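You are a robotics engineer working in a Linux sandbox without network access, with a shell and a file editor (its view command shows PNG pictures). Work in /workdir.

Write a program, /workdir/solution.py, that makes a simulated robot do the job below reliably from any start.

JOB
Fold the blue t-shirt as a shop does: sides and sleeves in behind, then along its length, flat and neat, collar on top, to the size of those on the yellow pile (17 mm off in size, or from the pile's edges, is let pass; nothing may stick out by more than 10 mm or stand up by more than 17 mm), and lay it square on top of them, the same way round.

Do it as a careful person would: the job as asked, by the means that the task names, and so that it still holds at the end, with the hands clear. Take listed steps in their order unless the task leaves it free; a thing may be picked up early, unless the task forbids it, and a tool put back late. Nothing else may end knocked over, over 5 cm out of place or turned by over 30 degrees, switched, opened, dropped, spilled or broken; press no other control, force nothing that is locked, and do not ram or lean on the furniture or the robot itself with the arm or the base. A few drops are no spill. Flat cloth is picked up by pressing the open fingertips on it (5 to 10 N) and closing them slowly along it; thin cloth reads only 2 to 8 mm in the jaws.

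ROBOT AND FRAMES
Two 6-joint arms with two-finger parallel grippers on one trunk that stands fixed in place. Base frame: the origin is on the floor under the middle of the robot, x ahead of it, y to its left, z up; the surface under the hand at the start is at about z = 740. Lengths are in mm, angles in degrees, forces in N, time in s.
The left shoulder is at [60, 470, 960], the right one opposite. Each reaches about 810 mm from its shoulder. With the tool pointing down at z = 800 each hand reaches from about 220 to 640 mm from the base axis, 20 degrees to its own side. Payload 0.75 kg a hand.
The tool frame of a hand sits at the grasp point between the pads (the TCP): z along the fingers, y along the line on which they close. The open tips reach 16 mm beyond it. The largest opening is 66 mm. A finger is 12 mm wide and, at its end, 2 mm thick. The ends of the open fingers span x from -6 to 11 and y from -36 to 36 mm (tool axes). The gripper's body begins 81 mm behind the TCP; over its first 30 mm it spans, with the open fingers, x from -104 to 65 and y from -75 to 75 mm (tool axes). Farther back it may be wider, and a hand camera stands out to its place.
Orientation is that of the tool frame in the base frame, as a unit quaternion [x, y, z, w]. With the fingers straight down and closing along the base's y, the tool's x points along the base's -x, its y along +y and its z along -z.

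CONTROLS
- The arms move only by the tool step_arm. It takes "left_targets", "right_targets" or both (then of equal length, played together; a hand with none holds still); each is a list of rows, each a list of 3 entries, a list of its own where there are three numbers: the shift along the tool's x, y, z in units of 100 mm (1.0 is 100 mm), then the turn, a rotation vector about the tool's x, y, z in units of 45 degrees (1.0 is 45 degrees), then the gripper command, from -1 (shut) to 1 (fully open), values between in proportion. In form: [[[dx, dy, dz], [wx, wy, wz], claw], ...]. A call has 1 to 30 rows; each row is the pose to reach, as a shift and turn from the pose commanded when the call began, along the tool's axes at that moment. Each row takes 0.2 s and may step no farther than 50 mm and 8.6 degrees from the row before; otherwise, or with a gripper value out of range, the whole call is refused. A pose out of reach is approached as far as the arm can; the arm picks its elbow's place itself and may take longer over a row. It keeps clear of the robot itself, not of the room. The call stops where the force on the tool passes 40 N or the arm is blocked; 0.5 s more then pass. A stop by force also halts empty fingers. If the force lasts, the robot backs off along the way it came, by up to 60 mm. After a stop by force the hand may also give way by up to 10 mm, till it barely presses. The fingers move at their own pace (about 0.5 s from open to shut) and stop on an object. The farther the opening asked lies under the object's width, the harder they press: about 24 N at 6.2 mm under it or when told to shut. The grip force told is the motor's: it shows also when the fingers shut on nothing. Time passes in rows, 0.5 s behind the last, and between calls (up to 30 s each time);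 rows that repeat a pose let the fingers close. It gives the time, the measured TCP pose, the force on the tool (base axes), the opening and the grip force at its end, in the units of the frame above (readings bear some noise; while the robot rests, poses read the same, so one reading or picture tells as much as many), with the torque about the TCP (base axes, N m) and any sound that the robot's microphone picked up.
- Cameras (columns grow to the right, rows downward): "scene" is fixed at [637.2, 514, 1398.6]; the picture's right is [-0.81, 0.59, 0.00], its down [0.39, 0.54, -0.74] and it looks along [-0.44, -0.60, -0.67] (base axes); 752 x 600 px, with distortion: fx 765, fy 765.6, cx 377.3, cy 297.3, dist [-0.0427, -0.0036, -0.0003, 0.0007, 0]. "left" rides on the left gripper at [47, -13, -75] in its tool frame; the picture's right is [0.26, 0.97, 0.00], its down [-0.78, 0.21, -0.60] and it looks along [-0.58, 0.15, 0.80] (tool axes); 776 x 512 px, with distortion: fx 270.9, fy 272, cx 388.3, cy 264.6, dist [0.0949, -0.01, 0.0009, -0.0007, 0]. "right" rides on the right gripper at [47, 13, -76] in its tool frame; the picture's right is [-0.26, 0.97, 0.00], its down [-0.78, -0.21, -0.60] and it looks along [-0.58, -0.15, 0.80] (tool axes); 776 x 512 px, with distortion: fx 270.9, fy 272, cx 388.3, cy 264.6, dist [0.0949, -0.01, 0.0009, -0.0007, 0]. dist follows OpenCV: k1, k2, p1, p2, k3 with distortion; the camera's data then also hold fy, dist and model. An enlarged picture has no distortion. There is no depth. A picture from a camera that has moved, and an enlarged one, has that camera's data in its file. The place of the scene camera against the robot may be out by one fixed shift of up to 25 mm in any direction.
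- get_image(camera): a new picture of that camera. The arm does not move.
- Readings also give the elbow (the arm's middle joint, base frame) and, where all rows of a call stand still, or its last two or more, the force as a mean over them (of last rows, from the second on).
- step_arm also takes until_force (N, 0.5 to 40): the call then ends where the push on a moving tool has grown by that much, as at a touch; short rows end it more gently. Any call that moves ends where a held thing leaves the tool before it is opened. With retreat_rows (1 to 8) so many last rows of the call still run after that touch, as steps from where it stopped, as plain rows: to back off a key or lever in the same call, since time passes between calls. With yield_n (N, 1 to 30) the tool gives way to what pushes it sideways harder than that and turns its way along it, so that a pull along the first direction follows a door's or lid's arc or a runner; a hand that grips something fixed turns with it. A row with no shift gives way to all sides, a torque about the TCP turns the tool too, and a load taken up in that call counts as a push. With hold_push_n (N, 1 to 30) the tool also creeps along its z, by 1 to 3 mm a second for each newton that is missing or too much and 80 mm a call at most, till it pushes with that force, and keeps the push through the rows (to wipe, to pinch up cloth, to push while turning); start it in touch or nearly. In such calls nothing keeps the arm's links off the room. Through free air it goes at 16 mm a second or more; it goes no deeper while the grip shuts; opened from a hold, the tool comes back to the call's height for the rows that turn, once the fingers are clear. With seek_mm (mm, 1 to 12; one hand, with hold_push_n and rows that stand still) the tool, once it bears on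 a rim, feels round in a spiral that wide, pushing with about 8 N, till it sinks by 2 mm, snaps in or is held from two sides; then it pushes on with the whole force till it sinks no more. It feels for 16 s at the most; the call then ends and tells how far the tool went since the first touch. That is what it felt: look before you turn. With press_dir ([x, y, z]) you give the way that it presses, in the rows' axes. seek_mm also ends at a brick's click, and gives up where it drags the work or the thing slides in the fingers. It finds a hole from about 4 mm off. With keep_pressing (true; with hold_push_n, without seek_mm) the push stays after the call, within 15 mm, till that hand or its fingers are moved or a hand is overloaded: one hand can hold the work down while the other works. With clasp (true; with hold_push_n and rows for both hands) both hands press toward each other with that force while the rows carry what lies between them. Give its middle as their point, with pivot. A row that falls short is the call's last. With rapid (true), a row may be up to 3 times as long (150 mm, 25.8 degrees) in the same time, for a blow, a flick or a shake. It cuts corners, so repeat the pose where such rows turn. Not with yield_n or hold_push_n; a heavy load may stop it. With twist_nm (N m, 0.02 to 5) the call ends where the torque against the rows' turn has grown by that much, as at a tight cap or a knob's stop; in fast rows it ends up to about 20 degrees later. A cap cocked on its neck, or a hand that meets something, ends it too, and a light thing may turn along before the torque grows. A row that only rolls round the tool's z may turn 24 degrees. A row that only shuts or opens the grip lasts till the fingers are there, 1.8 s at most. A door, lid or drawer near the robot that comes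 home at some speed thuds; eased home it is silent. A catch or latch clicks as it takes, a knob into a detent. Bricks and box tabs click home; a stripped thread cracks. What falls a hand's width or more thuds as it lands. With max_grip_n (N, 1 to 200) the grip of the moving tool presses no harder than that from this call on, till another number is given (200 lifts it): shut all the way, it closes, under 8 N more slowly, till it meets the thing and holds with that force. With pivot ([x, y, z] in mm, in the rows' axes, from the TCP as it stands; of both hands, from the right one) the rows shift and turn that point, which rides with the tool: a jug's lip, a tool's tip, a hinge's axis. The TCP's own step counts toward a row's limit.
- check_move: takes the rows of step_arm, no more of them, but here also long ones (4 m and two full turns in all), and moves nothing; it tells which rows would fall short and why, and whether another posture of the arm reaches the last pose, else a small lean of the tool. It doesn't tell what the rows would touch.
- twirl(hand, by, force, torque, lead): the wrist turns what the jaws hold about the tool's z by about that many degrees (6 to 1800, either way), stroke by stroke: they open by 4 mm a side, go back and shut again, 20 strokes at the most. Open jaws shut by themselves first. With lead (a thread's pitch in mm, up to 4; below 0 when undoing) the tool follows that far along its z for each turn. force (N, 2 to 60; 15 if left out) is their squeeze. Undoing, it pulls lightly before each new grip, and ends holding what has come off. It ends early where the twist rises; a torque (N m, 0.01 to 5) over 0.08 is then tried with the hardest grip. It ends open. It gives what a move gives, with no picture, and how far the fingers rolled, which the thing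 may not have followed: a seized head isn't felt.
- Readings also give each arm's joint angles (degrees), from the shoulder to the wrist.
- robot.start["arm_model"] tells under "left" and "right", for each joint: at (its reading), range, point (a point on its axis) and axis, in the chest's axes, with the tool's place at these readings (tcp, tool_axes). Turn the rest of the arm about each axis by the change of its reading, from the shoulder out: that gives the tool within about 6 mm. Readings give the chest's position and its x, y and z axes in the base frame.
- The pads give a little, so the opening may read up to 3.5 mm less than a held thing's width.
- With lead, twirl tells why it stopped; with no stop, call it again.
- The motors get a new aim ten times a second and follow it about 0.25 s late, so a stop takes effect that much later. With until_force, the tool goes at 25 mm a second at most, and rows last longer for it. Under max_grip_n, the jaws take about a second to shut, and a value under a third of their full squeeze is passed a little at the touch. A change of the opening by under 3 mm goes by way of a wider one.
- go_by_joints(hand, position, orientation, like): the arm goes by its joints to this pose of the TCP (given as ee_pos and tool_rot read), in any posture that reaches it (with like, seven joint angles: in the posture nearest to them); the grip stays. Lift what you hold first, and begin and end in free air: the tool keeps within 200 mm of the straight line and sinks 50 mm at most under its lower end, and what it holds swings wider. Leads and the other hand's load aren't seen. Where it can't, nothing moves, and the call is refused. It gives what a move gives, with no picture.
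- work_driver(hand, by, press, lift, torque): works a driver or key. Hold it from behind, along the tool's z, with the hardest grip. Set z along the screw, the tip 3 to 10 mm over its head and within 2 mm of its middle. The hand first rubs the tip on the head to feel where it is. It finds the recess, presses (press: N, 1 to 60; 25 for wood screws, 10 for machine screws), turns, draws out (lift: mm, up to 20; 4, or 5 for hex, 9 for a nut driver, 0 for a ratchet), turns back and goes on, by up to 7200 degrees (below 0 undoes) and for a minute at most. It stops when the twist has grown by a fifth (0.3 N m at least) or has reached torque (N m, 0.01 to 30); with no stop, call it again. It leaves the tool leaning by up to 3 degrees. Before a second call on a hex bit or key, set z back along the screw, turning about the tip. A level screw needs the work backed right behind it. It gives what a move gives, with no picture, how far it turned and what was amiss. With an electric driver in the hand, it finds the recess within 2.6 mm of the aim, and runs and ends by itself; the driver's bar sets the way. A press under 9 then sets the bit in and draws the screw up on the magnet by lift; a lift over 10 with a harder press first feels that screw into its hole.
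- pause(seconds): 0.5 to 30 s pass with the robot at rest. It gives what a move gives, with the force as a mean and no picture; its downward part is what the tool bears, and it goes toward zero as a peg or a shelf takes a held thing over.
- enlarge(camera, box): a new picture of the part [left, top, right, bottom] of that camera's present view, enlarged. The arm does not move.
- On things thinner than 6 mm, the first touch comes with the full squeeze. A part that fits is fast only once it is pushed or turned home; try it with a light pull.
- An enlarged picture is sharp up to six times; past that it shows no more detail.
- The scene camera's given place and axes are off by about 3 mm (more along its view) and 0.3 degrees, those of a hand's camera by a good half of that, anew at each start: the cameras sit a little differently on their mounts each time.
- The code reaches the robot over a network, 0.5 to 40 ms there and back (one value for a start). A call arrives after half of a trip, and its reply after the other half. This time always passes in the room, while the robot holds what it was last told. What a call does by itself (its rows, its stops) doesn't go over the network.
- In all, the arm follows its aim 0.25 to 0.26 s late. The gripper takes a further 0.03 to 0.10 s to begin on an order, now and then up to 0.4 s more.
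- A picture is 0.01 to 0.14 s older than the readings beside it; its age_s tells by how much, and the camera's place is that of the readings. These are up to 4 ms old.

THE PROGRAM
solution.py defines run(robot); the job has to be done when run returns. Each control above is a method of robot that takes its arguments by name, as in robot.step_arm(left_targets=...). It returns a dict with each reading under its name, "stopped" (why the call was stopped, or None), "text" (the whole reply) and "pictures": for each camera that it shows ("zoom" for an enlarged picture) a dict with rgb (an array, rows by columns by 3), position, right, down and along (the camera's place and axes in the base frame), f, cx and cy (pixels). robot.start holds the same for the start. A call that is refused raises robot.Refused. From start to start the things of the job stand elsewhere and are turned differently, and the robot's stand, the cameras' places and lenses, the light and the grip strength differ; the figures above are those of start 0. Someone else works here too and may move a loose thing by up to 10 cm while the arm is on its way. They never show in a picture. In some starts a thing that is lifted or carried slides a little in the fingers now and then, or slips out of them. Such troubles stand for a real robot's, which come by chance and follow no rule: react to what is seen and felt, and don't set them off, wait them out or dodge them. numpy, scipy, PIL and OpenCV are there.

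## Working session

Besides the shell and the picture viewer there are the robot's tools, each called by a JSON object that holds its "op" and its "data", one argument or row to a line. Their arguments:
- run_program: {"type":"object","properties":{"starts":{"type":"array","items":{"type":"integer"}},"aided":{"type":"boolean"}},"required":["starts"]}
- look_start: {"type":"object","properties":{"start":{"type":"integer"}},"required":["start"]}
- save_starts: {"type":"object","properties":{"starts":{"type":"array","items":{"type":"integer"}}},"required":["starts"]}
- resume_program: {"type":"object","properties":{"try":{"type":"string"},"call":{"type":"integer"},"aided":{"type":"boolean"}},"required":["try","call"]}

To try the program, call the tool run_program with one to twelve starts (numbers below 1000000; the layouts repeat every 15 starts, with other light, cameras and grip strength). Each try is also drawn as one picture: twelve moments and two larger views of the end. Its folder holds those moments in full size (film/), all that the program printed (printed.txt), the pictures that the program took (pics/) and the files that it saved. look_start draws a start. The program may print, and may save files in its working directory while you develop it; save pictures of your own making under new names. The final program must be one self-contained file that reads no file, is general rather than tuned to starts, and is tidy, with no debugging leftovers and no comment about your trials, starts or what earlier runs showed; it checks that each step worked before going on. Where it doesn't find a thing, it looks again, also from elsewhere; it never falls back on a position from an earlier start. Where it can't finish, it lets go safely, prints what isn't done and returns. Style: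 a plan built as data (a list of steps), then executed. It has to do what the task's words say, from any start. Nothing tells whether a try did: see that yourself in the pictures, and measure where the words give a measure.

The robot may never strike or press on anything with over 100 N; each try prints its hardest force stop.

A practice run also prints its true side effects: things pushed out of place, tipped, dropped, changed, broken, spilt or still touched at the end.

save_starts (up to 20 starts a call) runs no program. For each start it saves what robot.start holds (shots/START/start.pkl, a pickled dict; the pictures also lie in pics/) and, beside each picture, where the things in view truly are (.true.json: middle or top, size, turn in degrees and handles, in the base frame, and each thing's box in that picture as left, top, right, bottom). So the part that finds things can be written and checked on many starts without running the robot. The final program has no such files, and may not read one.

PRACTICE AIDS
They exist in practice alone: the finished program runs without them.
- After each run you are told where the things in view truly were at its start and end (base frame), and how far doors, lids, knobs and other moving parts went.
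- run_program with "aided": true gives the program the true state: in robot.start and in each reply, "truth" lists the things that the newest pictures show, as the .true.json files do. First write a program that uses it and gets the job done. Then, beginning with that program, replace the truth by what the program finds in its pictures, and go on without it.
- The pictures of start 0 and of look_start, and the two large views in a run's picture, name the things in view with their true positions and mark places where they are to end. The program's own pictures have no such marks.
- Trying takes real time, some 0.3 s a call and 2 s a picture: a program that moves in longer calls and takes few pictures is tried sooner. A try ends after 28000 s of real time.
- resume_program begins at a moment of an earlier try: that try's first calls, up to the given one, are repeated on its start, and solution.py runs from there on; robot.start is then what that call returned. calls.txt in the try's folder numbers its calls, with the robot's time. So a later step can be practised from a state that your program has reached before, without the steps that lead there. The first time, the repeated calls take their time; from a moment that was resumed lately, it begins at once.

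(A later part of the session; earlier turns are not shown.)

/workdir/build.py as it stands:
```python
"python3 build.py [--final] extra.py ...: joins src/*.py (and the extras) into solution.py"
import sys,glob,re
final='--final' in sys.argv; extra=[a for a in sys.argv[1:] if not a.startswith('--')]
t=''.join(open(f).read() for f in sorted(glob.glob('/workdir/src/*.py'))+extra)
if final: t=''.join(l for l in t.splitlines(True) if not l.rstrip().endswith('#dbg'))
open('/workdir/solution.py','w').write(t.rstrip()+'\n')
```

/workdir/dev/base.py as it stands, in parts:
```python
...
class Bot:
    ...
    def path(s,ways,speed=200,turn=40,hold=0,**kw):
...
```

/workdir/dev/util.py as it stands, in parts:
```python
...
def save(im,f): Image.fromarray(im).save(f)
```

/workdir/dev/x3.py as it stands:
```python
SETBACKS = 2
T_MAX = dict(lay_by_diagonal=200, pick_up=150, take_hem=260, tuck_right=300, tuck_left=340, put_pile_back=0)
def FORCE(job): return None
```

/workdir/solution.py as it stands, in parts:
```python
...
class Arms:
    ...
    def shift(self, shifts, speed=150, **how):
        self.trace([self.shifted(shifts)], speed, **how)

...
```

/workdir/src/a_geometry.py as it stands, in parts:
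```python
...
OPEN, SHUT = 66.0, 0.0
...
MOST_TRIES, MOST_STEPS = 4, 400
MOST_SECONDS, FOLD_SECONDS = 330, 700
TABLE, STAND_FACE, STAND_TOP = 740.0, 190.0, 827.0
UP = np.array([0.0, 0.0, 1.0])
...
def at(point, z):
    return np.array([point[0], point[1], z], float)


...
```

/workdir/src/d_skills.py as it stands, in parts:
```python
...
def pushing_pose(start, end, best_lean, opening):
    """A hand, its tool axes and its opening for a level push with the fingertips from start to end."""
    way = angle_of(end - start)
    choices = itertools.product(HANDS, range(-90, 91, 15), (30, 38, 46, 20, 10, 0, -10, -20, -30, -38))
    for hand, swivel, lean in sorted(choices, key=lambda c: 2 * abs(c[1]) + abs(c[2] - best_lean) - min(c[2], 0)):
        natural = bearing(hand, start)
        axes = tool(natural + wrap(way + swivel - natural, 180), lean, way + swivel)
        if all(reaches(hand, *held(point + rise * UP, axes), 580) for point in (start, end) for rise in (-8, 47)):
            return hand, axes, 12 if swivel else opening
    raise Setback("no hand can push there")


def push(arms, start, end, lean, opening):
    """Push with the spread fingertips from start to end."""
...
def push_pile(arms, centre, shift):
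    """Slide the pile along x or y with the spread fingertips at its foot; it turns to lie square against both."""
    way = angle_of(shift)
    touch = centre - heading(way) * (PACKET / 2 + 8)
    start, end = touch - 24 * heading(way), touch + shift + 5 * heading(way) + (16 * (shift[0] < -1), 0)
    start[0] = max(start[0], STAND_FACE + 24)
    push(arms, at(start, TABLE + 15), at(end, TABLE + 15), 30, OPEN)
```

{"op": "run_program", "data": {
  "starts": [143,144,145,148,149]
}}

```text
start 143: the program ran to its end; ended at 375 s after 254 calls; force stops 0; side effects: none; picture: runs/119_start143/film.png
truly, at the start (base frame, mm): blue t-shirt middle [336.0, -14.0, 768.0], its own corners (two of the hem, then the upper outer ends) [[387.0, -73.0, 742.0], [299.0, -34.0, 741.0], [402.0, 44.0, 741.0], [384.0, 1.0, 776.0]], the middle of its top edge [374.0, 10.0, 769.0], 22% lying open; folded yellow t-shirt middle [411.0, 251.0, 771.0], turned -94.0 degrees; folded yellow t-shirt middle [421.0, 250.0, 750.0], turned -96.0 degrees; red tape gun middle [489.0, -356.0, 769.0], turned 10.0 degrees
truly, at the end (base frame, mm): blue t-shirt middle [304.0, -176.0, 750.0], its own corners (two of the hem, then the upper outer ends) [[292.0, 87.0, 752.0], [410.0, -56.0, 742.0], [362.0, -355.0, 761.0], [448.0, -145.0, 751.0]], the middle of its top edge [287.0, -338.0, 751.0], 48% lying open; folded yellow t-shirt middle [414.0, 263.0, 771.0], turned -89.0 degrees; folded yellow t-shirt middle [423.0, 269.0, 750.0], turned -91.0 degrees; red tape gun middle [489.0, -356.0, 769.0], turned 10.0 degrees; brown carton left wall middle [295.0, -505.0, 749.0], turned to 2.0 degrees (shut 90.0, open 0.0); brown carton left top flap middle [385.0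, -505.0, 749.0], turned to 0.0 degrees (shut 90.0, open 0.0); brown carton left bottom flap middle [205.0, -505.0, 749.0], turned to 0.0 degrees (shut 90.0, open 0.0); brown carton middle [295.0, -540.0, 742.0], turned -90.0 degrees; brown carton front top flap middle [389.0, -540.0, 742.0], turned to 0.0 degrees (shut 90.0, open 0.0); brown carton front bottom flap middle [201.0, -540.0, 742.0], turned to 0.0 degrees (shut 90.0, open 0.0)
truly, parts that move: brown carton left wall turns from 90 (shut) to 0 (open) degrees: 2 at the start, 2 to 2 on the way, 2 at the end; brown carton left top flap turns from 90 (shut) to 0 (open) degrees: 0 at the start, 0 to 0 on the way, 0 at the end; brown carton left bottom flap turns from 90 (shut) to 0 (open) degrees: 0 at the start, 0 to 0 on the way, 0 at the end; brown carton front top flap turns from 90 (shut) to 0 (open) degrees: 0 at the start, 0 to 0 on the way, 0 at the end; brown carton front bottom flap turns from 90 (shut) to 0 (open) degrees: 0 at the start, 0 to 0 on the way, 0 at the end; door lever turns from 0 (shut) to 40 (open) degrees: -0 at the start, -0 to -0 on the way, -0 at the end; light switch rocker turns from -7 (shut) to 7 (open) degrees: 7 at the start, 7 to 7 on the way, 7 at the end; brown carton back wall turns from 90 (shut) to 0 (open) degrees: 178 at the start, 178 to 178 on the way, 178 at the end
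Could not fold the left side and sleeve in behind: a move was stopped.
Could not check the right side: the shirt has got out of shape.
Not done: hold it by both sleeves; spread the hem out; hold it by both hem corners; turn its front up; lay it flat; check that it lies flat; fold the right side and sleeve in behind; check the right side; fold the left side and sleeve in behind; check the width; bring the pile within reach of both hands; fold it along its length and lay it on the pile; nudge its edges over the pile's; press the fold flat; check that it lies square on the pile; slide the pile back to its place.

start 144: the program ran to its end; ended at 358 s after 233 calls; force stops 0; side effects: none; picture: runs/119_start144/film.png
truly, at the start (base frame, mm): blue t-shirt middle [388.0, 42.0, 768.0], its own corners (two of the hem, then the upper outer ends) [[415.0, -31.0, 742.0], [346.0, 36.0, 741.0], [470.0, 73.0, 741.0], [438.0, 39.0, 777.0]], the middle of its top edge [432.0, 51.0, 769.0], 22% lying open; folded yellow t-shirt middle [423.0, 313.0, 771.0], turned -88.0 degrees; folded yellow t-shirt middle [433.0, 318.0, 750.0], turned -90.0 degrees
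truly, at the end (base frame, mm): blue t-shirt middle [430.0, 23.0, 746.0], its own corners (two of the hem, then the upper outer ends) [[220.0, 141.0, 748.0], [207.0, -48.0, 751.0], [542.0, -72.0, 745.0], [535.0, 159.0, 741.0]], the middle of its top edge [627.0, 4.0, 742.0], 69% lying open; folded yellow t-shirt middle [423.0, 313.0, 771.0], turned -88.0 degrees; folded yellow t-shirt middle [433.0, 318.0, 750.0], turned -90.0 degrees; brown carton left wall middle [345.0, -455.0, 749.0], turned to 2.0 degrees (shut 90.0, open 0.0); brown carton left bottom flap middle [255.0, -455.0, 749.0], turned to 0.0 degrees (shut 90.0, open 0.0); brown carton left top flap middle [435.0, -455.0, 749.0], turned to 0.0 degrees (shut 90.0, open 0.0); red tape gun middle [539.0, -306.0, 769.0], turned 10.0 degrees; brown carton middle [345.0, -490.0, 742.0], turned -90.0 degrees; brown carton front bottom flap middle [251.0, -490.0, 742.0], turned to 0.0 degrees (shut 90.0, open 0.0); brown carton front top flap middle [439.0, -490.0, 742.0], turned to 0.0 degrees (shut 90.0, open 0.0)
truly, parts that move: brown carton left wall turns from 90 (shut) to 0 (open) degrees: 2 at the start, 2 to 2 on the way, 2 at the end; brown carton left bottom flap turns from 90 (shut) to 0 (open) degrees: 0 at the start, 0 to 0 on the way, 0 at the end; brown carton left top flap turns from 90 (shut) to 0 (open) degrees: 0 at the start, 0 to 0 on the way, 0 at the end; brown carton front bottom flap turns from 90 (shut) to 0 (open) degrees: 0 at the start, 0 to 0 on the way, 0 at the end; brown carton front top flap turns from 90 (shut) to 0 (open) degrees: 0 at the start, 0 to 0 on the way, 0 at the end; brown carton back top flap turns from 90 (shut) to 0 (open) degrees: 0 at the start, 0 to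 0 on the way, 0 at the end; brown carton back wall turns from 90 (shut) to 0 (open) degrees: 178 at the start, 178 to 178 on the way, 178 at the end; light switch rocker turns from -7 (shut) to 7 (open) degrees: 7 at the start, 7 to 7 on the way, 7 at the end
Could not hold it by both hem corners: the hem does not lie spread out.
Not done: check the right side; fold the left side and sleeve in behind; check the width; bring the pile within reach of both hands; fold it along its length and lay it on the pile; nudge its edges over the pile's; press the fold flat; check that it lies square on the pile; slide the pile back to its place.

start 145: the program ran to its end; ended at 419 s after 288 calls; force stops 0; side effects: none; picture: runs/119_start145/film.png
truly, at the start (base frame, mm): blue t-shirt middle [436.0, -150.0, 768.0], its own corners (two of the hem, then the upper outer ends) [[478.0, -216.0, 742.0], [396.0, -165.0, 741.0], [508.0, -102.0, 741.0], [485.0, -142.0, 776.0]], the middle of its top edge [476.0, -131.0, 769.0], 22% lying open; folded yellow t-shirt middle [384.0, 95.0, 771.0], turned -91.0 degrees; folded yellow t-shirt middle [394.0, 97.0, 750.0], turned -94.0 degrees; red tape gun middle [539.0, -506.0, 769.0], turned 10.0 degrees; light switch rocker middle [734.0, 70.0, 1193.0], turned to 7.0 degrees (shut -7.0, open 7.0)
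truly, at the end (base frame, mm): blue t-shirt middle [445.0, -115.0, 756.0], its own corners (two of the hem, then the upper outer ends) [[393.0, -116.0, 780.0], [370.0, -18.0, 748.0], [509.0, -335.0, 752.0], [428.0, 16.0, 749.0]], the middle of its top edge [590.0, -95.0, 742.0], 44% lying open; folded yellow t-shirt middle [398.0, 110.0, 771.0], turned -91.0 degrees; folded yellow t-shirt middle [408.0, 111.0, 750.0], turned -92.0 degrees; light switch rocker middle [734.0, 70.0, 1193.0], turned to 7.0 degrees (shut -7.0, open 7.0); red tape gun middle [539.0, -506.0, 769.0], turned 10.0 degrees
truly, parts that move: light switch rocker turns from -7 (shut) to 7 (open) degrees: 7 at the start, 7 to 7 on the way, 7 at the end; door lever turns from 0 (shut) to 40 (open) degrees: -0 at the start, -0 to -0 on the way, -0 at the end; brown carton left top flap turns from 90 (shut) to 0 (open) degrees: 0 at the start, 0 to 0 on the way, 0 at the end; brown carton left wall turns from 90 (shut) to 0 (open) degrees: 2 at the start, 2 to 2 on the way, 2 at the end; brown carton front top flap turns from 90 (shut) to 0 (open) degrees: 0 at the start, 0 to 0 on the way, 0 at the end; brown carton left bottom flap turns from 90 (shut) to 0 (open) degrees: 0 at the start, 0 to 0 on the way, 0 at the end; brown carton front bottom flap turns from 90 (shut) to 0 (open) degrees: 0 at the start, 0 to 0 on the way, 0 at the end
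Could not hold it by both hem corners: a move fell short.
Not done: turn its front up; lay it flat; check that it lies flat; fold the right side and sleeve in behind; check the right side; fold the left side and sleeve in behind; check the width; bring the pile within reach of both hands; fold it along its length and lay it on the pile; nudge its edges over the pile's; press the fold flat; check that it lies square on the pile; slide the pile back to its place.

start 148: the program ran to its end; ended at 370 s after 234 calls; force stops 0; side effects: tee pile was pushed out of place; picture: runs/119_start148/film.png
truly, at the start (base frame, mm): blue t-shirt middle [424.0, -88.0, 768.0], its own corners (two of the hem, then the upper outer ends) [[466.0, -154.0, 742.0], [384.0, -103.0, 741.0], [496.0, -40.0, 741.0], [473.0, -80.0, 776.0]], the middle of its top edge [464.0, -70.0, 769.0], 22% lying open; folded yellow t-shirt middle [476.0, 224.0, 771.0], turned -97.0 degrees; folded yellow t-shirt middle [486.0, 221.0, 750.0], turned -99.0 degrees
truly, at the end (base frame, mm): blue t-shirt middle [417.0, 29.0, 750.0], its own corners (two of the hem, then the upper outer ends) [[182.0, 49.0, 742.0], [227.0, -79.0, 744.0], [560.0, 15.0, 741.0], [524.0, 80.0, 741.0]], the middle of its top edge [606.0, 40.0, 742.0], 48% lying open; folded yellow t-shirt middle [463.0, 227.0, 771.0], turned -86.0 degrees; folded yellow t-shirt middle [389.0, 224.0, 750.0], turned -92.0 degrees; red tape gun middle [539.0, -406.0, 769.0], turned 10.0 degrees; brown carton left wall middle [345.0, -555.0, 749.0], turned to 2.0 degrees (shut 90.0, open 0.0); brown carton left bottom flap middle [255.0, -555.0, 749.0], turned to 0.0 degrees (shut 90.0, open 0.0); brown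 carton left top flap middle [435.0, -555.0, 749.0], turned to 0.0 degrees (shut 90.0, open 0.0)
truly, parts that move: brown carton left wall turns from 90 (shut) to 0 (open) degrees: 2 at the start, 2 to 2 on the way, 2 at the end; brown carton left bottom flap turns from 90 (shut) to 0 (open) degrees: 0 at the start, 0 to 0 on the way, 0 at the end; brown carton left top flap turns from 90 (shut) to 0 (open) degrees: 0 at the start, 0 to 0 on the way, 0 at the end; door lever turns from 0 (shut) to 40 (open) degrees: -0 at the start, -0 to -0 on the way, -0 at the end; brown carton front top flap turns from 90 (shut) to 0 (open) degrees: 0 at the start, 0 to 0 on the way, 0 at the end; brown carton front bottom flap turns from 90 (shut) to 0 (open) degrees: 0 at the start, 0 to 0 on the way, 0 at the end; light switch rocker turns from -7 (shut) to 7 (open) degrees: 7 at the start, 7 to 7 on the way, 7 at the end; brown carton back bottom flap turns from 90 (shut) to 0 (open) degrees: 0 at the start, 0 to 0 on the way, 0 at the end
Not done: fold it along its length and lay it on the pile; nudge its edges over the pile's; press the fold flat; check that it lies square on the pile; slide the pile back to its place.

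start 149: the program ran to its end; ended at 349 s after 225 calls; force stops 0; side effects: none; picture: runs/119_start149/film.png
truly, at the start (base frame, mm): blue t-shirt middle [447.0, 142.0, 768.0], its own corners (two of the hem, then the upper outer ends) [[498.0, 83.0, 742.0], [410.0, 122.0, 741.0], [512.0, 200.0, 741.0], [495.0, 158.0, 776.0]], the middle of its top edge [485.0, 166.0, 769.0], 22% lying open; folded yellow t-shirt middle [429.0, 345.0, 771.0], turned -98.0 degrees; folded yellow t-shirt middle [439.0, 341.0, 750.0], turned -101.0 degrees; light switch rocker middle [784.0, 320.0, 1193.0], turned to 7.0 degrees (shut -7.0, open 7.0); red tape gun middle [589.0, -256.0, 769.0], turned 10.0 degrees; brown carton left bottom flap middle [305.0, -405.0, 749.0], turned to 0.0 degrees (shut 90.0, open 0.0); brown carton left wall middle [395.0, -405.0, 749.0], turned to 2.0 degrees (shut 90.0, open 0.0)
truly, at the end (base frame, mm): blue t-shirt middle [419.0, 333.0, 797.0], its own corners (two of the hem, then the upper outer ends) [[516.0, 384.0, 785.0], [515.0, 289.0, 787.0], [483.0, 325.0, 793.0], [475.0, 369.0, 807.0]], the middle of its top edge [531.0, 327.0, 783.0], 25% lying open; folded yellow t-shirt middle [424.0, 340.0, 771.0], turned -90.0 degrees; folded yellow t-shirt middle [423.0, 342.0, 750.0], turned -89.0 degrees; brown carton left bottom flap middle [305.0, -405.0, 749.0], turned to 0.0 degrees (shut 90.0, open 0.0); brown carton left wall middle [395.0, -405.0, 749.0], turned to 2.0 degrees (shut 90.0, open 0.0); brown carton front bottom flap middle [301.0, -440.0, 742.0], turned to 0.0 degrees (shut 90.0, open 0.0); brown carton middle [395.0, -440.0, 742.0], turned -90.0 degrees; brown carton left top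 flap middle [485.0, -405.0, 749.0], turned to 0.0 degrees (shut 90.0, open 0.0); brown carton front top flap middle [489.0, -440.0, 742.0], turned to 0.0 degrees (shut 90.0, open 0.0); red tape gun middle [589.0, -256.0, 769.0], turned 10.0 degrees
truly, parts that move: light switch rocker turns from -7 (shut) to 7 (open) degrees: 7 at the start, 7 to 7 on the way, 7 at the end; brown carton left bottom flap turns from 90 (shut) to 0 (open) degrees: 0 at the start, 0 to 0 on the way, 0 at the end; brown carton left wall turns from 90 (shut) to 0 (open) degrees: 2 at the start, 2 to 2 on the way, 2 at the end; brown carton front bottom flap turns from 90 (shut) to 0 (open) degrees: 0 at the start, 0 to 0 on the way, 0 at the end; brown carton left top flap turns from 90 (shut) to 0 (open) degrees: 0 at the start, 0 to 0 on the way, 0 at the end; brown carton front top flap turns from 90 (shut) to 0 (open) degrees: 0 at the start, 0 to 0 on the way, 0 at the end; brown carton back wall turns from 90 (shut) to 0 (open) degrees: 178 at the start, 178 to 178 on the way, 178 at the end; brown carton back top flap turns from 90 (shut) to 0 (open) degrees: 0 at the start, 0 to 0 on the way, 0 at the end
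Not done: the folded shirt lies on the pile, but does not match its edges.
```

```bash
cd /workdir; ls runs/119_start149/pics | tail -24 | tr '\n' ' '; echo; head -3 runs/119_start148/calls.txt | cut -c1-200; grep -n -iE "stop|short" runs/119_start143/calls.txt | tail -5 | cut -c1-260; grep -n -iE "stop|short" runs/119_start145/calls.txt | tail -5 | cut -c1-260; ls runs/119_start148/film; ls runs/119_start148/pics | grep -v json | tail -16 | tr '\n' ' '; python3 - <<'E'
from PIL import Image
import glob
f=sorted(glob.glob('runs/119_start148/pics/*left.png'))[-8:]+sorted(glob.glob('runs/119_start149/pics/*left.png'))[-8:]
W=Image.new('RGB',(4*400,4*300))
for i,p in enumerate(f): W.paste(Image.open(p).crop((150,100,650,475)).resize((400,300)),(i%4*400,i//4*300))
W.save('view/a.png'); print(f)
E
```

```text
206_left.json 206_left.png 208_left.json 208_left.png 210_left.json 210_left.png 212_left.json 212_left.png 230_left.json 230_left.png 232_left.json 232_left.png 237_left.json 237_left.png 239_left.json 239_left.png 248_left.json 248_left.png 250_left.json 250_left.png 259_left.json 259_left.png 261_left.json 261_left.png 
1 0.8 s go_by_joints
2 1.5 s go_by_joints
3 3.7 s step_arm
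00_0s.png
01_19s.png
02_41s.png
03_65s.png
04_90s.png
05_109s.png
06_143s.png
07_172s.png
08_223s.png
09_264s.png
10_330s.png
11_370s.png
202_left.png 203_right.png 206_left.png 207_right.png 223_left.png 224_right.png 226_left.png 227_right.png 231_left.png 233_left.png 241_left.png 244_left.png 253_left.png 255_left.png 269_left.png 271_left.png ['runs/119_start148/pics/231_left.png', 'runs/119_start148/pics/233_left.png', 'runs/119_start148/pics/241_left.png', 'runs/119_start148/pics/244_left.png', 'runs/119_start148/pics/253_left.png', 'runs/119_start148/pics/255_left.png', 'runs/119_start148/pics/269_left.png', 'runs/119_start148/pics/271_left.png', 'runs/119_start149/pics/230_left.png', 'runs/119_start149/pics/232_left.png', 'runs/119_start149/pics/237_left.png', 'runs/119_start149/pics/239_left.png', 'runs/119_start149/pics/248_left.png', 'runs/119_start149/pics/250_left.png', 'runs/119_start149/pics/259_left.png', 'runs/119_start149/pics/261_left.png']
```

View /workdir/view/a.png

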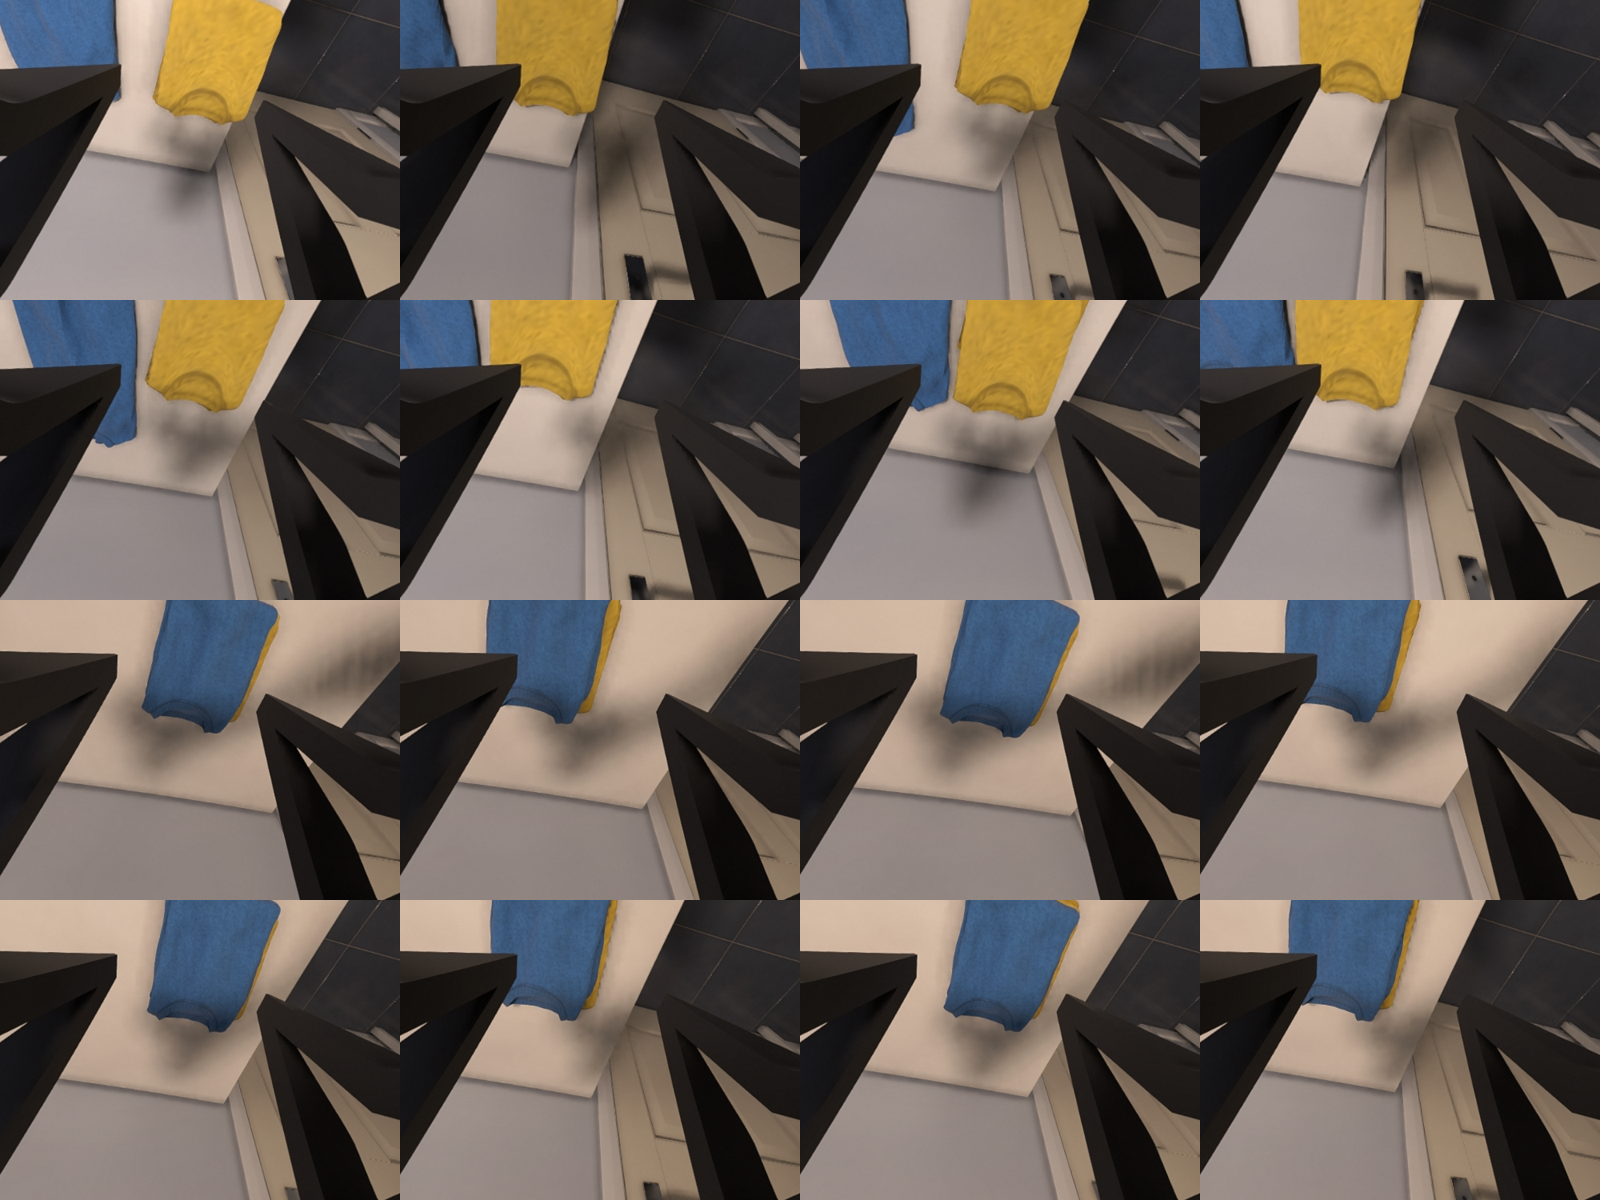

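View /workdir/runs/119_start148/film.png

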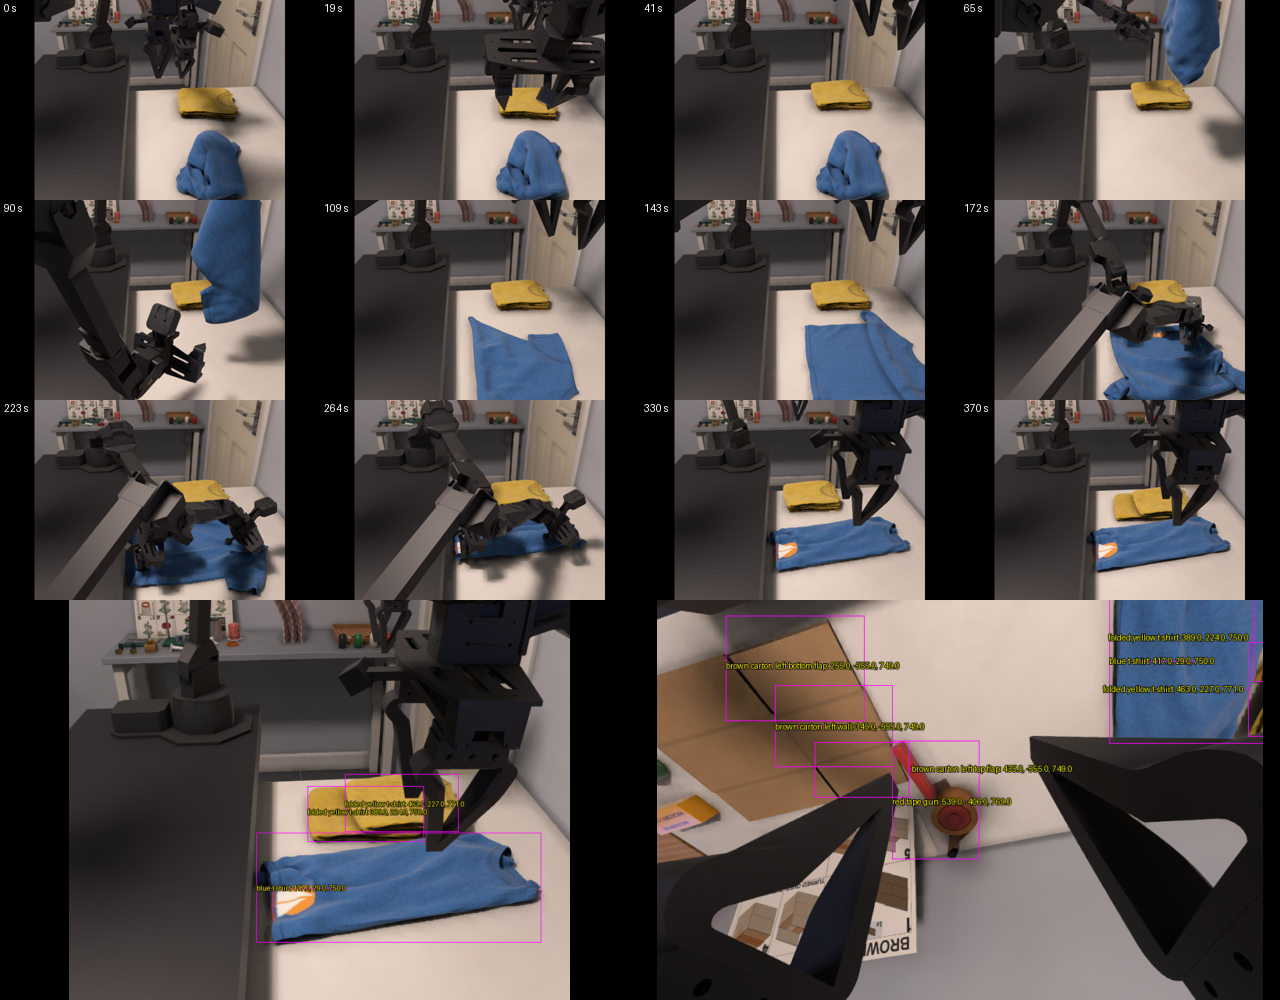

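```bash
cd /workdir && tail -34 runs/119_start148/calls.txt | tr '\n' ';'; echo; grep -h "^pushed" runs/118*/log.txt | cut -c1-100 | awk '{print}' | head -30; grep -h "^peek push" runs/118*/log.txt | cut -c1-50 | head -30 | tr '\n' ' '; echo; grep -h "^pushed" runs/11[467]*/log.txt | cut -c1-100 | head -30; sed -n '/^def push(/,/^def push_pile/p' src/d_skills.py | grep -v dbg
```

```text
200 317.9 s step_arm;201 318.9 s step_arm;202 322.4 s step_arm;203 324.5 s step_arm;204 326.6 s step_arm;205 328.1 s step_arm;206 328.2 s get_image;207 329.7 s step_arm;208 329.7 s get_image;209 333.5 s step_arm;210 335.4 s step_arm;211 336.9 s step_arm;212 339.7 s step_arm;213 341.8 s step_arm;214 345.5 s step_arm;215 347.2 s step_arm;216 347.2 s get_image;217 348.8 s step_arm;218 348.8 s get_image;219 349.9 s step_arm;220 351.1 s step_arm;221 351.8 s step_arm;222 352.7 s step_arm;223 354.8 s step_arm;224 356.8 s step_arm;225 357.7 s step_arm;226 361.6 s step_arm;227 363.7 s step_arm;228 364.5 s go_by_joints;229 366.4 s step_arm;230 368.1 s step_arm;231 368.1 s get_image;232 369.6 s step_arm;233 369.6 s get_image;
pushed left [-0.2  0.  -1. ] 66.0 [501.4 344.2 744.4] [503.7 338.  755. ]
pushed left [ 0.  -0.5 -0.9] 66.0 [363.4 310.8 749. ] [370.9 305.  755. ]
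pushed left [ 0.  -0.5 -0.9] 66.0 [392.6 285.8 753.8] [395.9 281.  755. ]
pushed left [ 0.  0. -1.] 44 [275.1 225.4 783.2] [282.7 223.2 786. ]
pushed left [ 0.  0. -1.] 44 [280.4 217.3 784.5] [285.6 215.6 786. ]
pushed left [ 0.  0. -1.] 44 [280.8 215.3 783. ] [285.6 214.4 786. ]
pushed left [ 0.6 -0.  -0.8] 66.0 [545.6 162.8 758.6] [532.  153.3 755. ]
pushed left [ 0.   0.2 -1. ] 66.0 [396.5 167.9 749.3] [401.7 174.  755. ]
pushed left [ 0.   0.5 -0.9] 66.0 [390.  190.6 744.1] [397.6 191.8 755. ]
pushed right [ 0.   0.7 -0.7] 66.0 [438.8 118.2 752.3] [432.4 124.  755. ]
pushed left [ 0.2 -0.  -1. ] 66.0 [503.9 215.5 745. ] [505.3 207.8 755. ]
pushed left [ 0.  0. -1.] 44 [394.1 108.8 772.8] [401.8 109.  786. ]
pushed left [-0.3  0.  -0.9] 66.0 [482.8 347.4 748.9] [481.4 341.  755. ]
pushed left [ 0.  -0.5 -0.9] 66.0 [351.9 328.7 751.6] [355. 321. 755.]
pushed left [ 0.  0. -1.] 44 [390.1 131.2 774.5] [397.1 134.  786. ]
peek push [array([556., 339., 752.]), array([ 331. peek push [array([369., 468., 754.]), array([ 330. peek push [array([393., 466., 755.]), array([ 330. peek push [array([247., 223., 787.]), array([ 329. peek push [array([251., 214., 786.]), array([ 328. peek push [array([256., 213., 786.]), array([ 328. peek push [array([672., 151., 761.]), array([ 330. peek push [array([403.,  62., 755.]), array([ 330. peek push [array([396., 139., 753.]), array([ 329. peek push [array([ 331.,  296., 1078.]), array([43 peek push [array([581., 207., 755.]), array([ 330. peek push [array([401.,  83., 787.]), array([ 330. peek push [array([544., 340., 756.]), array([ 330. peek push [array([354., 466., 755.]), array([ 330. peek push [array([398., 106., 787.]), array([ 330. 
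pushed right [ 0.   0.6 -0.8] 66.0 [390.9 121.5 747.6] [385.4 128. ]
pushed left [ 0.  -0.5 -0.9] 66.0 [387.7 284.7 749.9] [389.6 279. ]
pushed left [ 0.  -0.5 -0.9] 66.0 [388.  203.8 749.1] [389.7 195.6]
pushed right [ 0.   0.7 -0.7] 66.0 [437.2 113.  750.7] [424.4 124. ]
pushed left [-0.2 -0.  -1. ] 66.0 [522.8 346.5 744.8] [521.9 341.3]
pushed left [ 0.  -0.5 -0.9] 66.0 [387.6 294.5 750.1] [392. 291.]
pushed left [ 0.   0.2 -1. ] 66.0 [386.8 182.7 748.3] [393.  189.5]
pushed left [ 0.6  0.  -0.8] 66.0 [549.7 162.  760.2] [532.  152.3]
pushed left [ 0.   0.2 -1. ] 66.0 [396.  168.6 744.7] [402. 172.]
pushed left [ 0.  -0.5 -0.9] 66.0 [406.6 274.6 756.4] [404.4 265. ]
pushed left [ 0.  -0.5 -0.9] 66.0 [401.2 258.2 752.5] [399.8 248.3]
pushed left [ 0.2  0.  -1. ] 66.0 [395.1 154.2 751.3] [402.2 153.3]
pushed left [ 0.   0.5 -0.9] 66.0 [392.5 187.9 741.5] [398.7 191.2]
pushed left [ 0.  -0.5 -0.9] 66.0 [402.2 273.1 753.7] [404. 269.]
pushed left [ 0.  0. -1.] 66.0 [401.5 155.8 741. ] [407.  163.2]
pushed left [ 0.  0. -1.] 66.0 [442.7 175.9 747.2] [449.8 182.2]
pushed left [ 0.  0. -1.] 66.0 [525.5 288.2 745.5] [524. 283.]
pushed left [ 0.  -0.5 -0.9] 66.0 [395.6 291.8 754. ] [395.6 283. ]
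pushed left [ 0.2  0.  -1. ] 66.0 [326.5 203.  757. ] [333.8 201.4]
pushed right [ 0.   0.7 -0.7] 66.0 [438.8 118.4 751.7] [429.3 124. ]
pushed left [ 0.2  0.  -1. ] 66.0 [524.7 279.  741.7] [524.  270.1]
pushed left [ 0.  -0.5 -0.9] 66.0 [388.6 284.5 750.1] [391.6 279. ]
pushed left [ 0.   0.5 -0.9] 66.0 [411.4 172.8 746. ] [415.7 179.5]
pushed left [-0.2 -0.  -1. ] 66.0 [527.5 280.  744.1] [524.  273.6]
pushed left [ 0.  -0.5 -0.9] 66.0 [405.2 287.9 752.6] [403. 275.]
pushed right [ 0.   0.7 -0.7] 66.0 [439.9 116.7 751.1] [426.6 126. ]
pushed left [ 0.2  0.  -1. ] 66.0 [526.5 225.  743.2] [524. 216.]
pushed left [ 0.  -0.5 -0.9] 66.0 [388.4 230.4 749.6] [391. 223.]
pushed left [ 0.  -0.5 -0.9] 66.0 [388.8 230.5 749.6] [391.1 223. ]
pushed left [ 0.  -0.5 -0.9] 66.0 [388.6 229.8 750.1] [391. 223.]
def push(arms, start, end, lean, opening):
    """Push with the spread fingertips from start to end."""
    hand, axes, opening = pushing_pose(start, end, lean, opening)
    back = (start - end) / length(start - end)
    arms.swing({OTHER[hand]: rest_pose(OTHER[hand]), hand: carrying(hand, at(start, TABLE + 150), axes)}, jaws=opening)
    arms.trace([{hand: held(start + 25 * UP, axes)}], 120)
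    arms.shift({hand: start - fingertips(arms, hand)}, 60)
    if arms.lift_force(hand) > 8:
        arms.shift({hand: 6 * UP})
    arms.shift({hand: end - start}, 50)
    arms.trace([arms.shifted({hand: 18 * back + 10 * UP}),
                {hand: carrying(hand, at(end + 22 * back, TABLE + 150), axes)}], 120)
    arms.swing({hand: rest_pose(hand)}, jaws=OPEN)


def push_pile(arms, centre, shift):
```

```bash
cd /workdir && cp solution.py old/solution_tested_119.py && python3 - <<'E'
import sys; sys.path.insert(0,'dev'); from ed import sub
sub('a_geometry.py',("= 330, 700","= 3400, 700"))
sub('d_skills.py',("for rise in (-8, 47)","for rise in (-20, 47)"),
("""    push(arms, at(start, TABLE + 15), at(end, TABLE + 15), 30, OPEN)
""","""    # The fingertips must stay below the top of the lower shirt; they ride up as the arm stretches out.
    z = TABLE + (9 if shift[0] > 1 else 13)
    push(arms, at(start, z), at(end, z), 30, OPEN)
"""),
("arms.shift({hand: 6 * UP})","arms.shift({hand: 3 * UP})"))
E
python3 build.py dev/x3.py; python3 dev/mock.py 2>&1 | tail -4 | cut -c1-200; python3 build.py --final; cat > /tmp/t3.py <<'E'
import sys, importlib.util, numpy as np, itertools
def load(p):
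    s=importlib.util.spec_from_file_location('m',p); m=importlib.util.module_from_spec(s); s.loader.exec_module(m); return m
new,old=load('/workdir/solution.py'),load('/workdir/old/solution_tested_119.py')
def pose(m,c,sh):
    out=[]
    def fake(arms,start,end,lean,op):
        try:
            h,a,o=m.pushing_pose(start,end,lean,op); out.append((h[0],tuple(a[:,2].round(1)+0),o))
        except m.Setback: out.append(None)
    m.push=fake; m.push_pile(None,np.array(c,float),np.array(sh,float)); return out[0]
n=d=0
for x,y in itertools.product((350,370,390,410,440,480,530),(100,150,200,250,300,345)):
    for sh in ((50,0),(90,0),(135,0),(-60,0),(-130,0),(0,70),(0,130),(0,-70),(0,-150)):
        ex,ey=x+sh[0],y+sh[1]
        if not (340<ex<535 and 90<ey<350): continue
        a,b=pose(old,(x,y),sh),pose(new,(x,y),sh); n+=1
        if a!=b: d+=1; print((x,y),sh,a and (a[0],[float(v) for v in a[1]],a[2]),'->',b and (b[0],[float(v) for v in b[1]],b[2]))
print(n,d)
E
python3 /tmp/t3.py | tail -50; diff old/solution_tested_119.py solution.py
```

```text
pile (array([394. , 260.8]), -12.2, array([209.1, 178.4]))
===== end call 142 t 299.9
Not done: the folded shirt lies on the pile, but does not match its edges.
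299.9999999999999 142
(370, 150) (90, 0) ('l', [0.2, 0.0, -1.0], 66.0) -> ('l', [-0.2, 0.0, -1.0], 66.0)
(370, 150) (135, 0) ('l', [0.2, 0.0, -1.0], 66.0) -> ('l', [-0.2, 0.0, -1.0], 66.0)
(370, 200) (50, 0) ('l', [0.2, 0.0, -1.0], 66.0) -> ('l', [-0.2, 0.0, -1.0], 66.0)
(370, 200) (90, 0) ('l', [0.2, 0.0, -1.0], 66.0) -> ('l', [-0.2, 0.0, -1.0], 66.0)
(370, 200) (135, 0) ('l', [0.2, 0.0, -1.0], 66.0) -> ('l', [-0.2, 0.0, -1.0], 66.0)
(370, 250) (50, 0) ('l', [0.2, 0.0, -1.0], 66.0) -> ('l', [-0.2, 0.0, -1.0], 66.0)
(370, 250) (90, 0) ('l', [0.2, 0.0, -1.0], 66.0) -> ('l', [-0.2, 0.0, -1.0], 66.0)
(370, 250) (135, 0) ('l', [0.2, 0.0, -1.0], 66.0) -> ('l', [-0.2, 0.0, -1.0], 66.0)
(370, 300) (50, 0) ('l', [0.2, 0.0, -1.0], 66.0) -> ('l', [-0.2, 0.0, -1.0], 66.0)
(370, 300) (90, 0) ('l', [0.2, 0.0, -1.0], 66.0) -> ('l', [-0.2, 0.0, -1.0], 66.0)
(370, 300) (135, 0) ('l', [0.2, 0.0, -1.0], 66.0) -> ('l', [-0.2, 0.0, -1.0], 66.0)
(370, 345) (50, 0) ('l', [0.0, 0.0, -1.0], 66.0) -> ('l', [-0.2, 0.0, -1.0], 66.0)
(370, 345) (90, 0) ('l', [0.0, 0.0, -1.0], 66.0) -> ('l', [-0.2, 0.0, -1.0], 66.0)
(370, 345) (135, 0) ('l', [0.0, 0.0, -1.0], 66.0) -> ('l', [-0.2, 0.0, -1.0], 66.0)
(390, 100) (50, 0) ('l', [0.2, 0.0, -1.0], 66.0) -> ('l', [-0.2, 0.0, -1.0], 66.0)
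(390, 100) (90, 0) ('l', [0.2, 0.0, -1.0], 66.0) -> ('l', [-0.2, 0.0, -1.0], 66.0)
(390, 100) (135, 0) ('l', [0.2, 0.0, -1.0], 66.0) -> ('l', [-0.2, 0.0, -1.0], 66.0)
(390, 150) (50, 0) ('l', [0.2, 0.0, -1.0], 66.0) -> ('l', [-0.2, 0.0, -1.0], 66.0)
(390, 150) (90, 0) ('l', [0.2, 0.0, -1.0], 66.0) -> ('l', [-0.2, 0.0, -1.0], 66.0)
(390, 150) (135, 0) ('l', [0.2, 0.0, -1.0], 66.0) -> ('l', [-0.2, 0.0, -1.0], 66.0)
(390, 200) (50, 0) ('l', [0.2, 0.0, -1.0], 66.0) -> ('l', [-0.2, 0.0, -1.0], 66.0)
(390, 200) (90, 0) ('l', [0.2, 0.0, -1.0], 66.0) -> ('l', [-0.2, 0.0, -1.0], 66.0)
(390, 200) (135, 0) ('l', [0.2, 0.0, -1.0], 66.0) -> ('l', [-0.2, 0.0, -1.0], 66.0)
(390, 250) (50, 0) ('l', [0.2, 0.0, -1.0], 66.0) -> ('l', [-0.2, 0.0, -1.0], 66.0)
(390, 250) (90, 0) ('l', [0.2, 0.0, -1.0], 66.0) -> ('l', [-0.2, 0.0, -1.0], 66.0)
(390, 250) (135, 0) ('l', [0.2, 0.0, -1.0], 66.0) -> ('l', [-0.2, 0.0, -1.0], 66.0)
(390, 300) (50, 0) ('l', [0.2, 0.0, -1.0], 66.0) -> ('l', [-0.2, 0.0, -1.0], 66.0)
(390, 300) (90, 0) ('l', [0.2, 0.0, -1.0], 66.0) -> ('l', [-0.2, 0.0, -1.0], 66.0)
(390, 300) (135, 0) ('l', [0.2, 0.0, -1.0], 66.0) -> ('l', [-0.2, 0.0, -1.0], 66.0)
(390, 345) (50, 0) ('l', [0.0, 0.0, -1.0], 66.0) -> ('l', [-0.2, 0.0, -1.0], 66.0)
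(390, 345) (90, 0) ('l', [0.0, 0.0, -1.0], 66.0) -> ('l', [-0.2, 0.0, -1.0], 66.0)
(390, 345) (135, 0) ('l', [0.0, 0.0, -1.0], 66.0) -> ('l', [-0.2, 0.0, -1.0], 66.0)
(410, 100) (50, 0) ('l', [0.2, 0.0, -1.0], 66.0) -> ('l', [0.0, 0.0, -1.0], 66.0)
(410, 100) (90, 0) ('l', [0.2, 0.0, -1.0], 66.0) -> ('l', [0.0, 0.0, -1.0], 66.0)
(410, 100) (0, 130) ('r', [0.0, 0.7, -0.7], 66.0) -> ('l', [0.0, -0.2, -1.0], 66.0)
(410, 150) (50, 0) ('l', [0.2, 0.0, -1.0], 66.0) -> ('l', [0.0, 0.0, -1.0], 66.0)
(410, 150) (90, 0) ('l', [0.2, 0.0, -1.0], 66.0) -> ('l', [0.0, 0.0, -1.0], 66.0)
(410, 200) (50, 0) ('l', [0.2, 0.0, -1.0], 66.0) -> ('l', [0.0, 0.0, -1.0], 66.0)
(410, 200) (90, 0) ('l', [0.2, 0.0, -1.0], 66.0) -> ('l', [0.0, 0.0, -1.0], 66.0)
(410, 250) (50, 0) ('l', [0.2, 0.0, -1.0], 66.0) -> ('l', [0.0, 0.0, -1.0], 66.0)
(410, 250) (90, 0) ('l', [0.2, 0.0, -1.0], 66.0) -> ('l', [0.0, 0.0, -1.0], 66.0)
(410, 300) (50, 0) ('l', [0.2, 0.0, -1.0], 66.0) -> ('l', [0.0, 0.0, -1.0], 66.0)
(410, 300) (90, 0) ('l', [0.2, 0.0, -1.0], 66.0) -> ('l', [0.0, 0.0, -1.0], 66.0)
(410, 345) (50, 0) ('l', [0.2, 0.0, -1.0], 66.0) -> ('l', [0.0, 0.0, -1.0], 66.0)
(410, 345) (90, 0) ('l', [0.2, 0.0, -1.0], 66.0) -> ('l', [0.0, 0.0, -1.0], 66.0)
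(440, 345) (50, 0) ('l', [0.2, 0.0, -1.0], 66.0) -> ('l', [0.0, 0.0, -1.0], 66.0)
(440, 345) (90, 0) ('l', [0.2, 0.0, -1.0], 66.0) -> ('l', [0.0, 0.0, -1.0], 66.0)
(480, 200) (50, 0) ('l', [0.5, 0.0, -0.9], 66.0) -> ('l', [0.3, 0.0, -0.9], 66.0)
(530, 150) (-60, 0) ('l', [0.6, -0.2, -0.8], 12) -> ('l', [0.5, -0.3, -0.8], 12)
218 71
27c27
< MOST_SECONDS, FOLD_SECONDS = 330, 700
---
> MOST_SECONDS, FOLD_SECONDS = 3400, 700
873c873
<         if all(reaches(hand, *held(point + rise * UP, axes), 580) for point in (start, end) for rise in (-8, 47)):
---
>         if all(reaches(hand, *held(point + rise * UP, axes), 580) for point in (start, end) for rise in (-20, 47)):
886c886
<         arms.shift({hand: 6 * UP})
---
>         arms.shift({hand: 3 * UP})
899c899,901
<     push(arms, at(start, TABLE + 15), at(end, TABLE + 15), 30, OPEN)
---
>     # The fingertips must stay below the top of the lower shirt; they ride up as the arm stretches out.
>     z = TABLE + (9 if shift[0] > 1 else 13)
>     push(arms, at(start, z), at(end, z), 30, OPEN)
```

```bash
cd /workdir && python3 -m py_compile solution.py && echo compiled && timeout 60 python3 /tmp/t3.py > /tmp/t3.out 2>&1; echo rc $?; grep -c . /tmp/t3.out; grep None /tmp/t3.out | head -30; head -25 /tmp/t3.out
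```

```text
compiled
rc 0
72
(350, 100) (50, 0) ('l', [0.2, 0.0, -1.0], 66.0) -> ('l', [-0.2, 0.0, -1.0], 66.0)
(350, 100) (90, 0) ('l', [0.2, 0.0, -1.0], 66.0) -> ('l', [-0.2, 0.0, -1.0], 66.0)
(350, 100) (135, 0) ('l', [0.2, 0.0, -1.0], 66.0) -> ('l', [-0.2, 0.0, -1.0], 66.0)
(350, 150) (50, 0) ('l', [0.2, 0.0, -1.0], 66.0) -> ('l', [-0.2, 0.0, -1.0], 66.0)
(350, 150) (90, 0) ('l', [0.2, 0.0, -1.0], 66.0) -> ('l', [-0.2, 0.0, -1.0], 66.0)
(350, 150) (135, 0) ('l', [0.2, 0.0, -1.0], 66.0) -> ('l', [-0.2, 0.0, -1.0], 66.0)
(350, 200) (50, 0) ('l', [0.2, 0.0, -1.0], 66.0) -> ('l', [-0.2, 0.0, -1.0], 66.0)
(350, 200) (90, 0) ('l', [0.2, 0.0, -1.0], 66.0) -> ('l', [-0.2, 0.0, -1.0], 66.0)
(350, 200) (135, 0) ('l', [0.2, 0.0, -1.0], 66.0) -> ('l', [-0.2, 0.0, -1.0], 66.0)
(350, 250) (50, 0) ('l', [0.2, 0.0, -1.0], 66.0) -> ('l', [-0.2, 0.0, -1.0], 66.0)
(350, 250) (90, 0) ('l', [0.2, 0.0, -1.0], 66.0) -> ('l', [-0.2, 0.0, -1.0], 66.0)
(350, 250) (135, 0) ('l', [0.2, 0.0, -1.0], 66.0) -> ('l', [-0.2, 0.0, -1.0], 66.0)
(350, 300) (50, 0) ('l', [0.2, 0.0, -1.0], 66.0) -> ('l', [-0.2, 0.0, -1.0], 66.0)
(350, 300) (90, 0) ('l', [0.2, 0.0, -1.0], 66.0) -> ('l', [-0.2, 0.0, -1.0], 66.0)
(350, 300) (135, 0) ('l', [0.2, 0.0, -1.0], 66.0) -> ('l', [-0.2, 0.0, -1.0], 66.0)
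(350, 345) (50, 0) ('l', [0.0, 0.0, -1.0], 66.0) -> ('l', [-0.2, 0.0, -1.0], 66.0)
(350, 345) (90, 0) ('l', [0.0, 0.0, -1.0], 66.0) -> ('l', [-0.2, 0.0, -1.0], 66.0)
(350, 345) (135, 0) ('l', [0.0, 0.0, -1.0], 66.0) -> ('l', [-0.2, 0.0, -1.0], 66.0)
(370, 100) (50, 0) ('l', [0.2, 0.0, -1.0], 66.0) -> ('l', [-0.2, 0.0, -1.0], 66.0)
(370, 100) (90, 0) ('l', [0.2, 0.0, -1.0], 66.0) -> ('l', [-0.2, 0.0, -1.0], 66.0)
(370, 100) (135, 0) ('l', [0.2, 0.0, -1.0], 66.0) -> ('l', [-0.2, 0.0, -1.0], 66.0)
(370, 150) (50, 0) ('l', [0.2, 0.0, -1.0], 66.0) -> ('l', [-0.2, 0.0, -1.0], 66.0)
(370, 150) (90, 0) ('l', [0.2, 0.0, -1.0], 66.0) -> ('l', [-0.2, 0.0, -1.0], 66.0)
(370, 150) (135, 0) ('l', [0.2, 0.0, -1.0], 66.0) -> ('l', [-0.2, 0.0, -1.0], 66.0)
(370, 200) (50, 0) ('l', [0.2, 0.0, -1.0], 66.0) -> ('l', [-0.2, 0.0, -1.0], 66.0)
```

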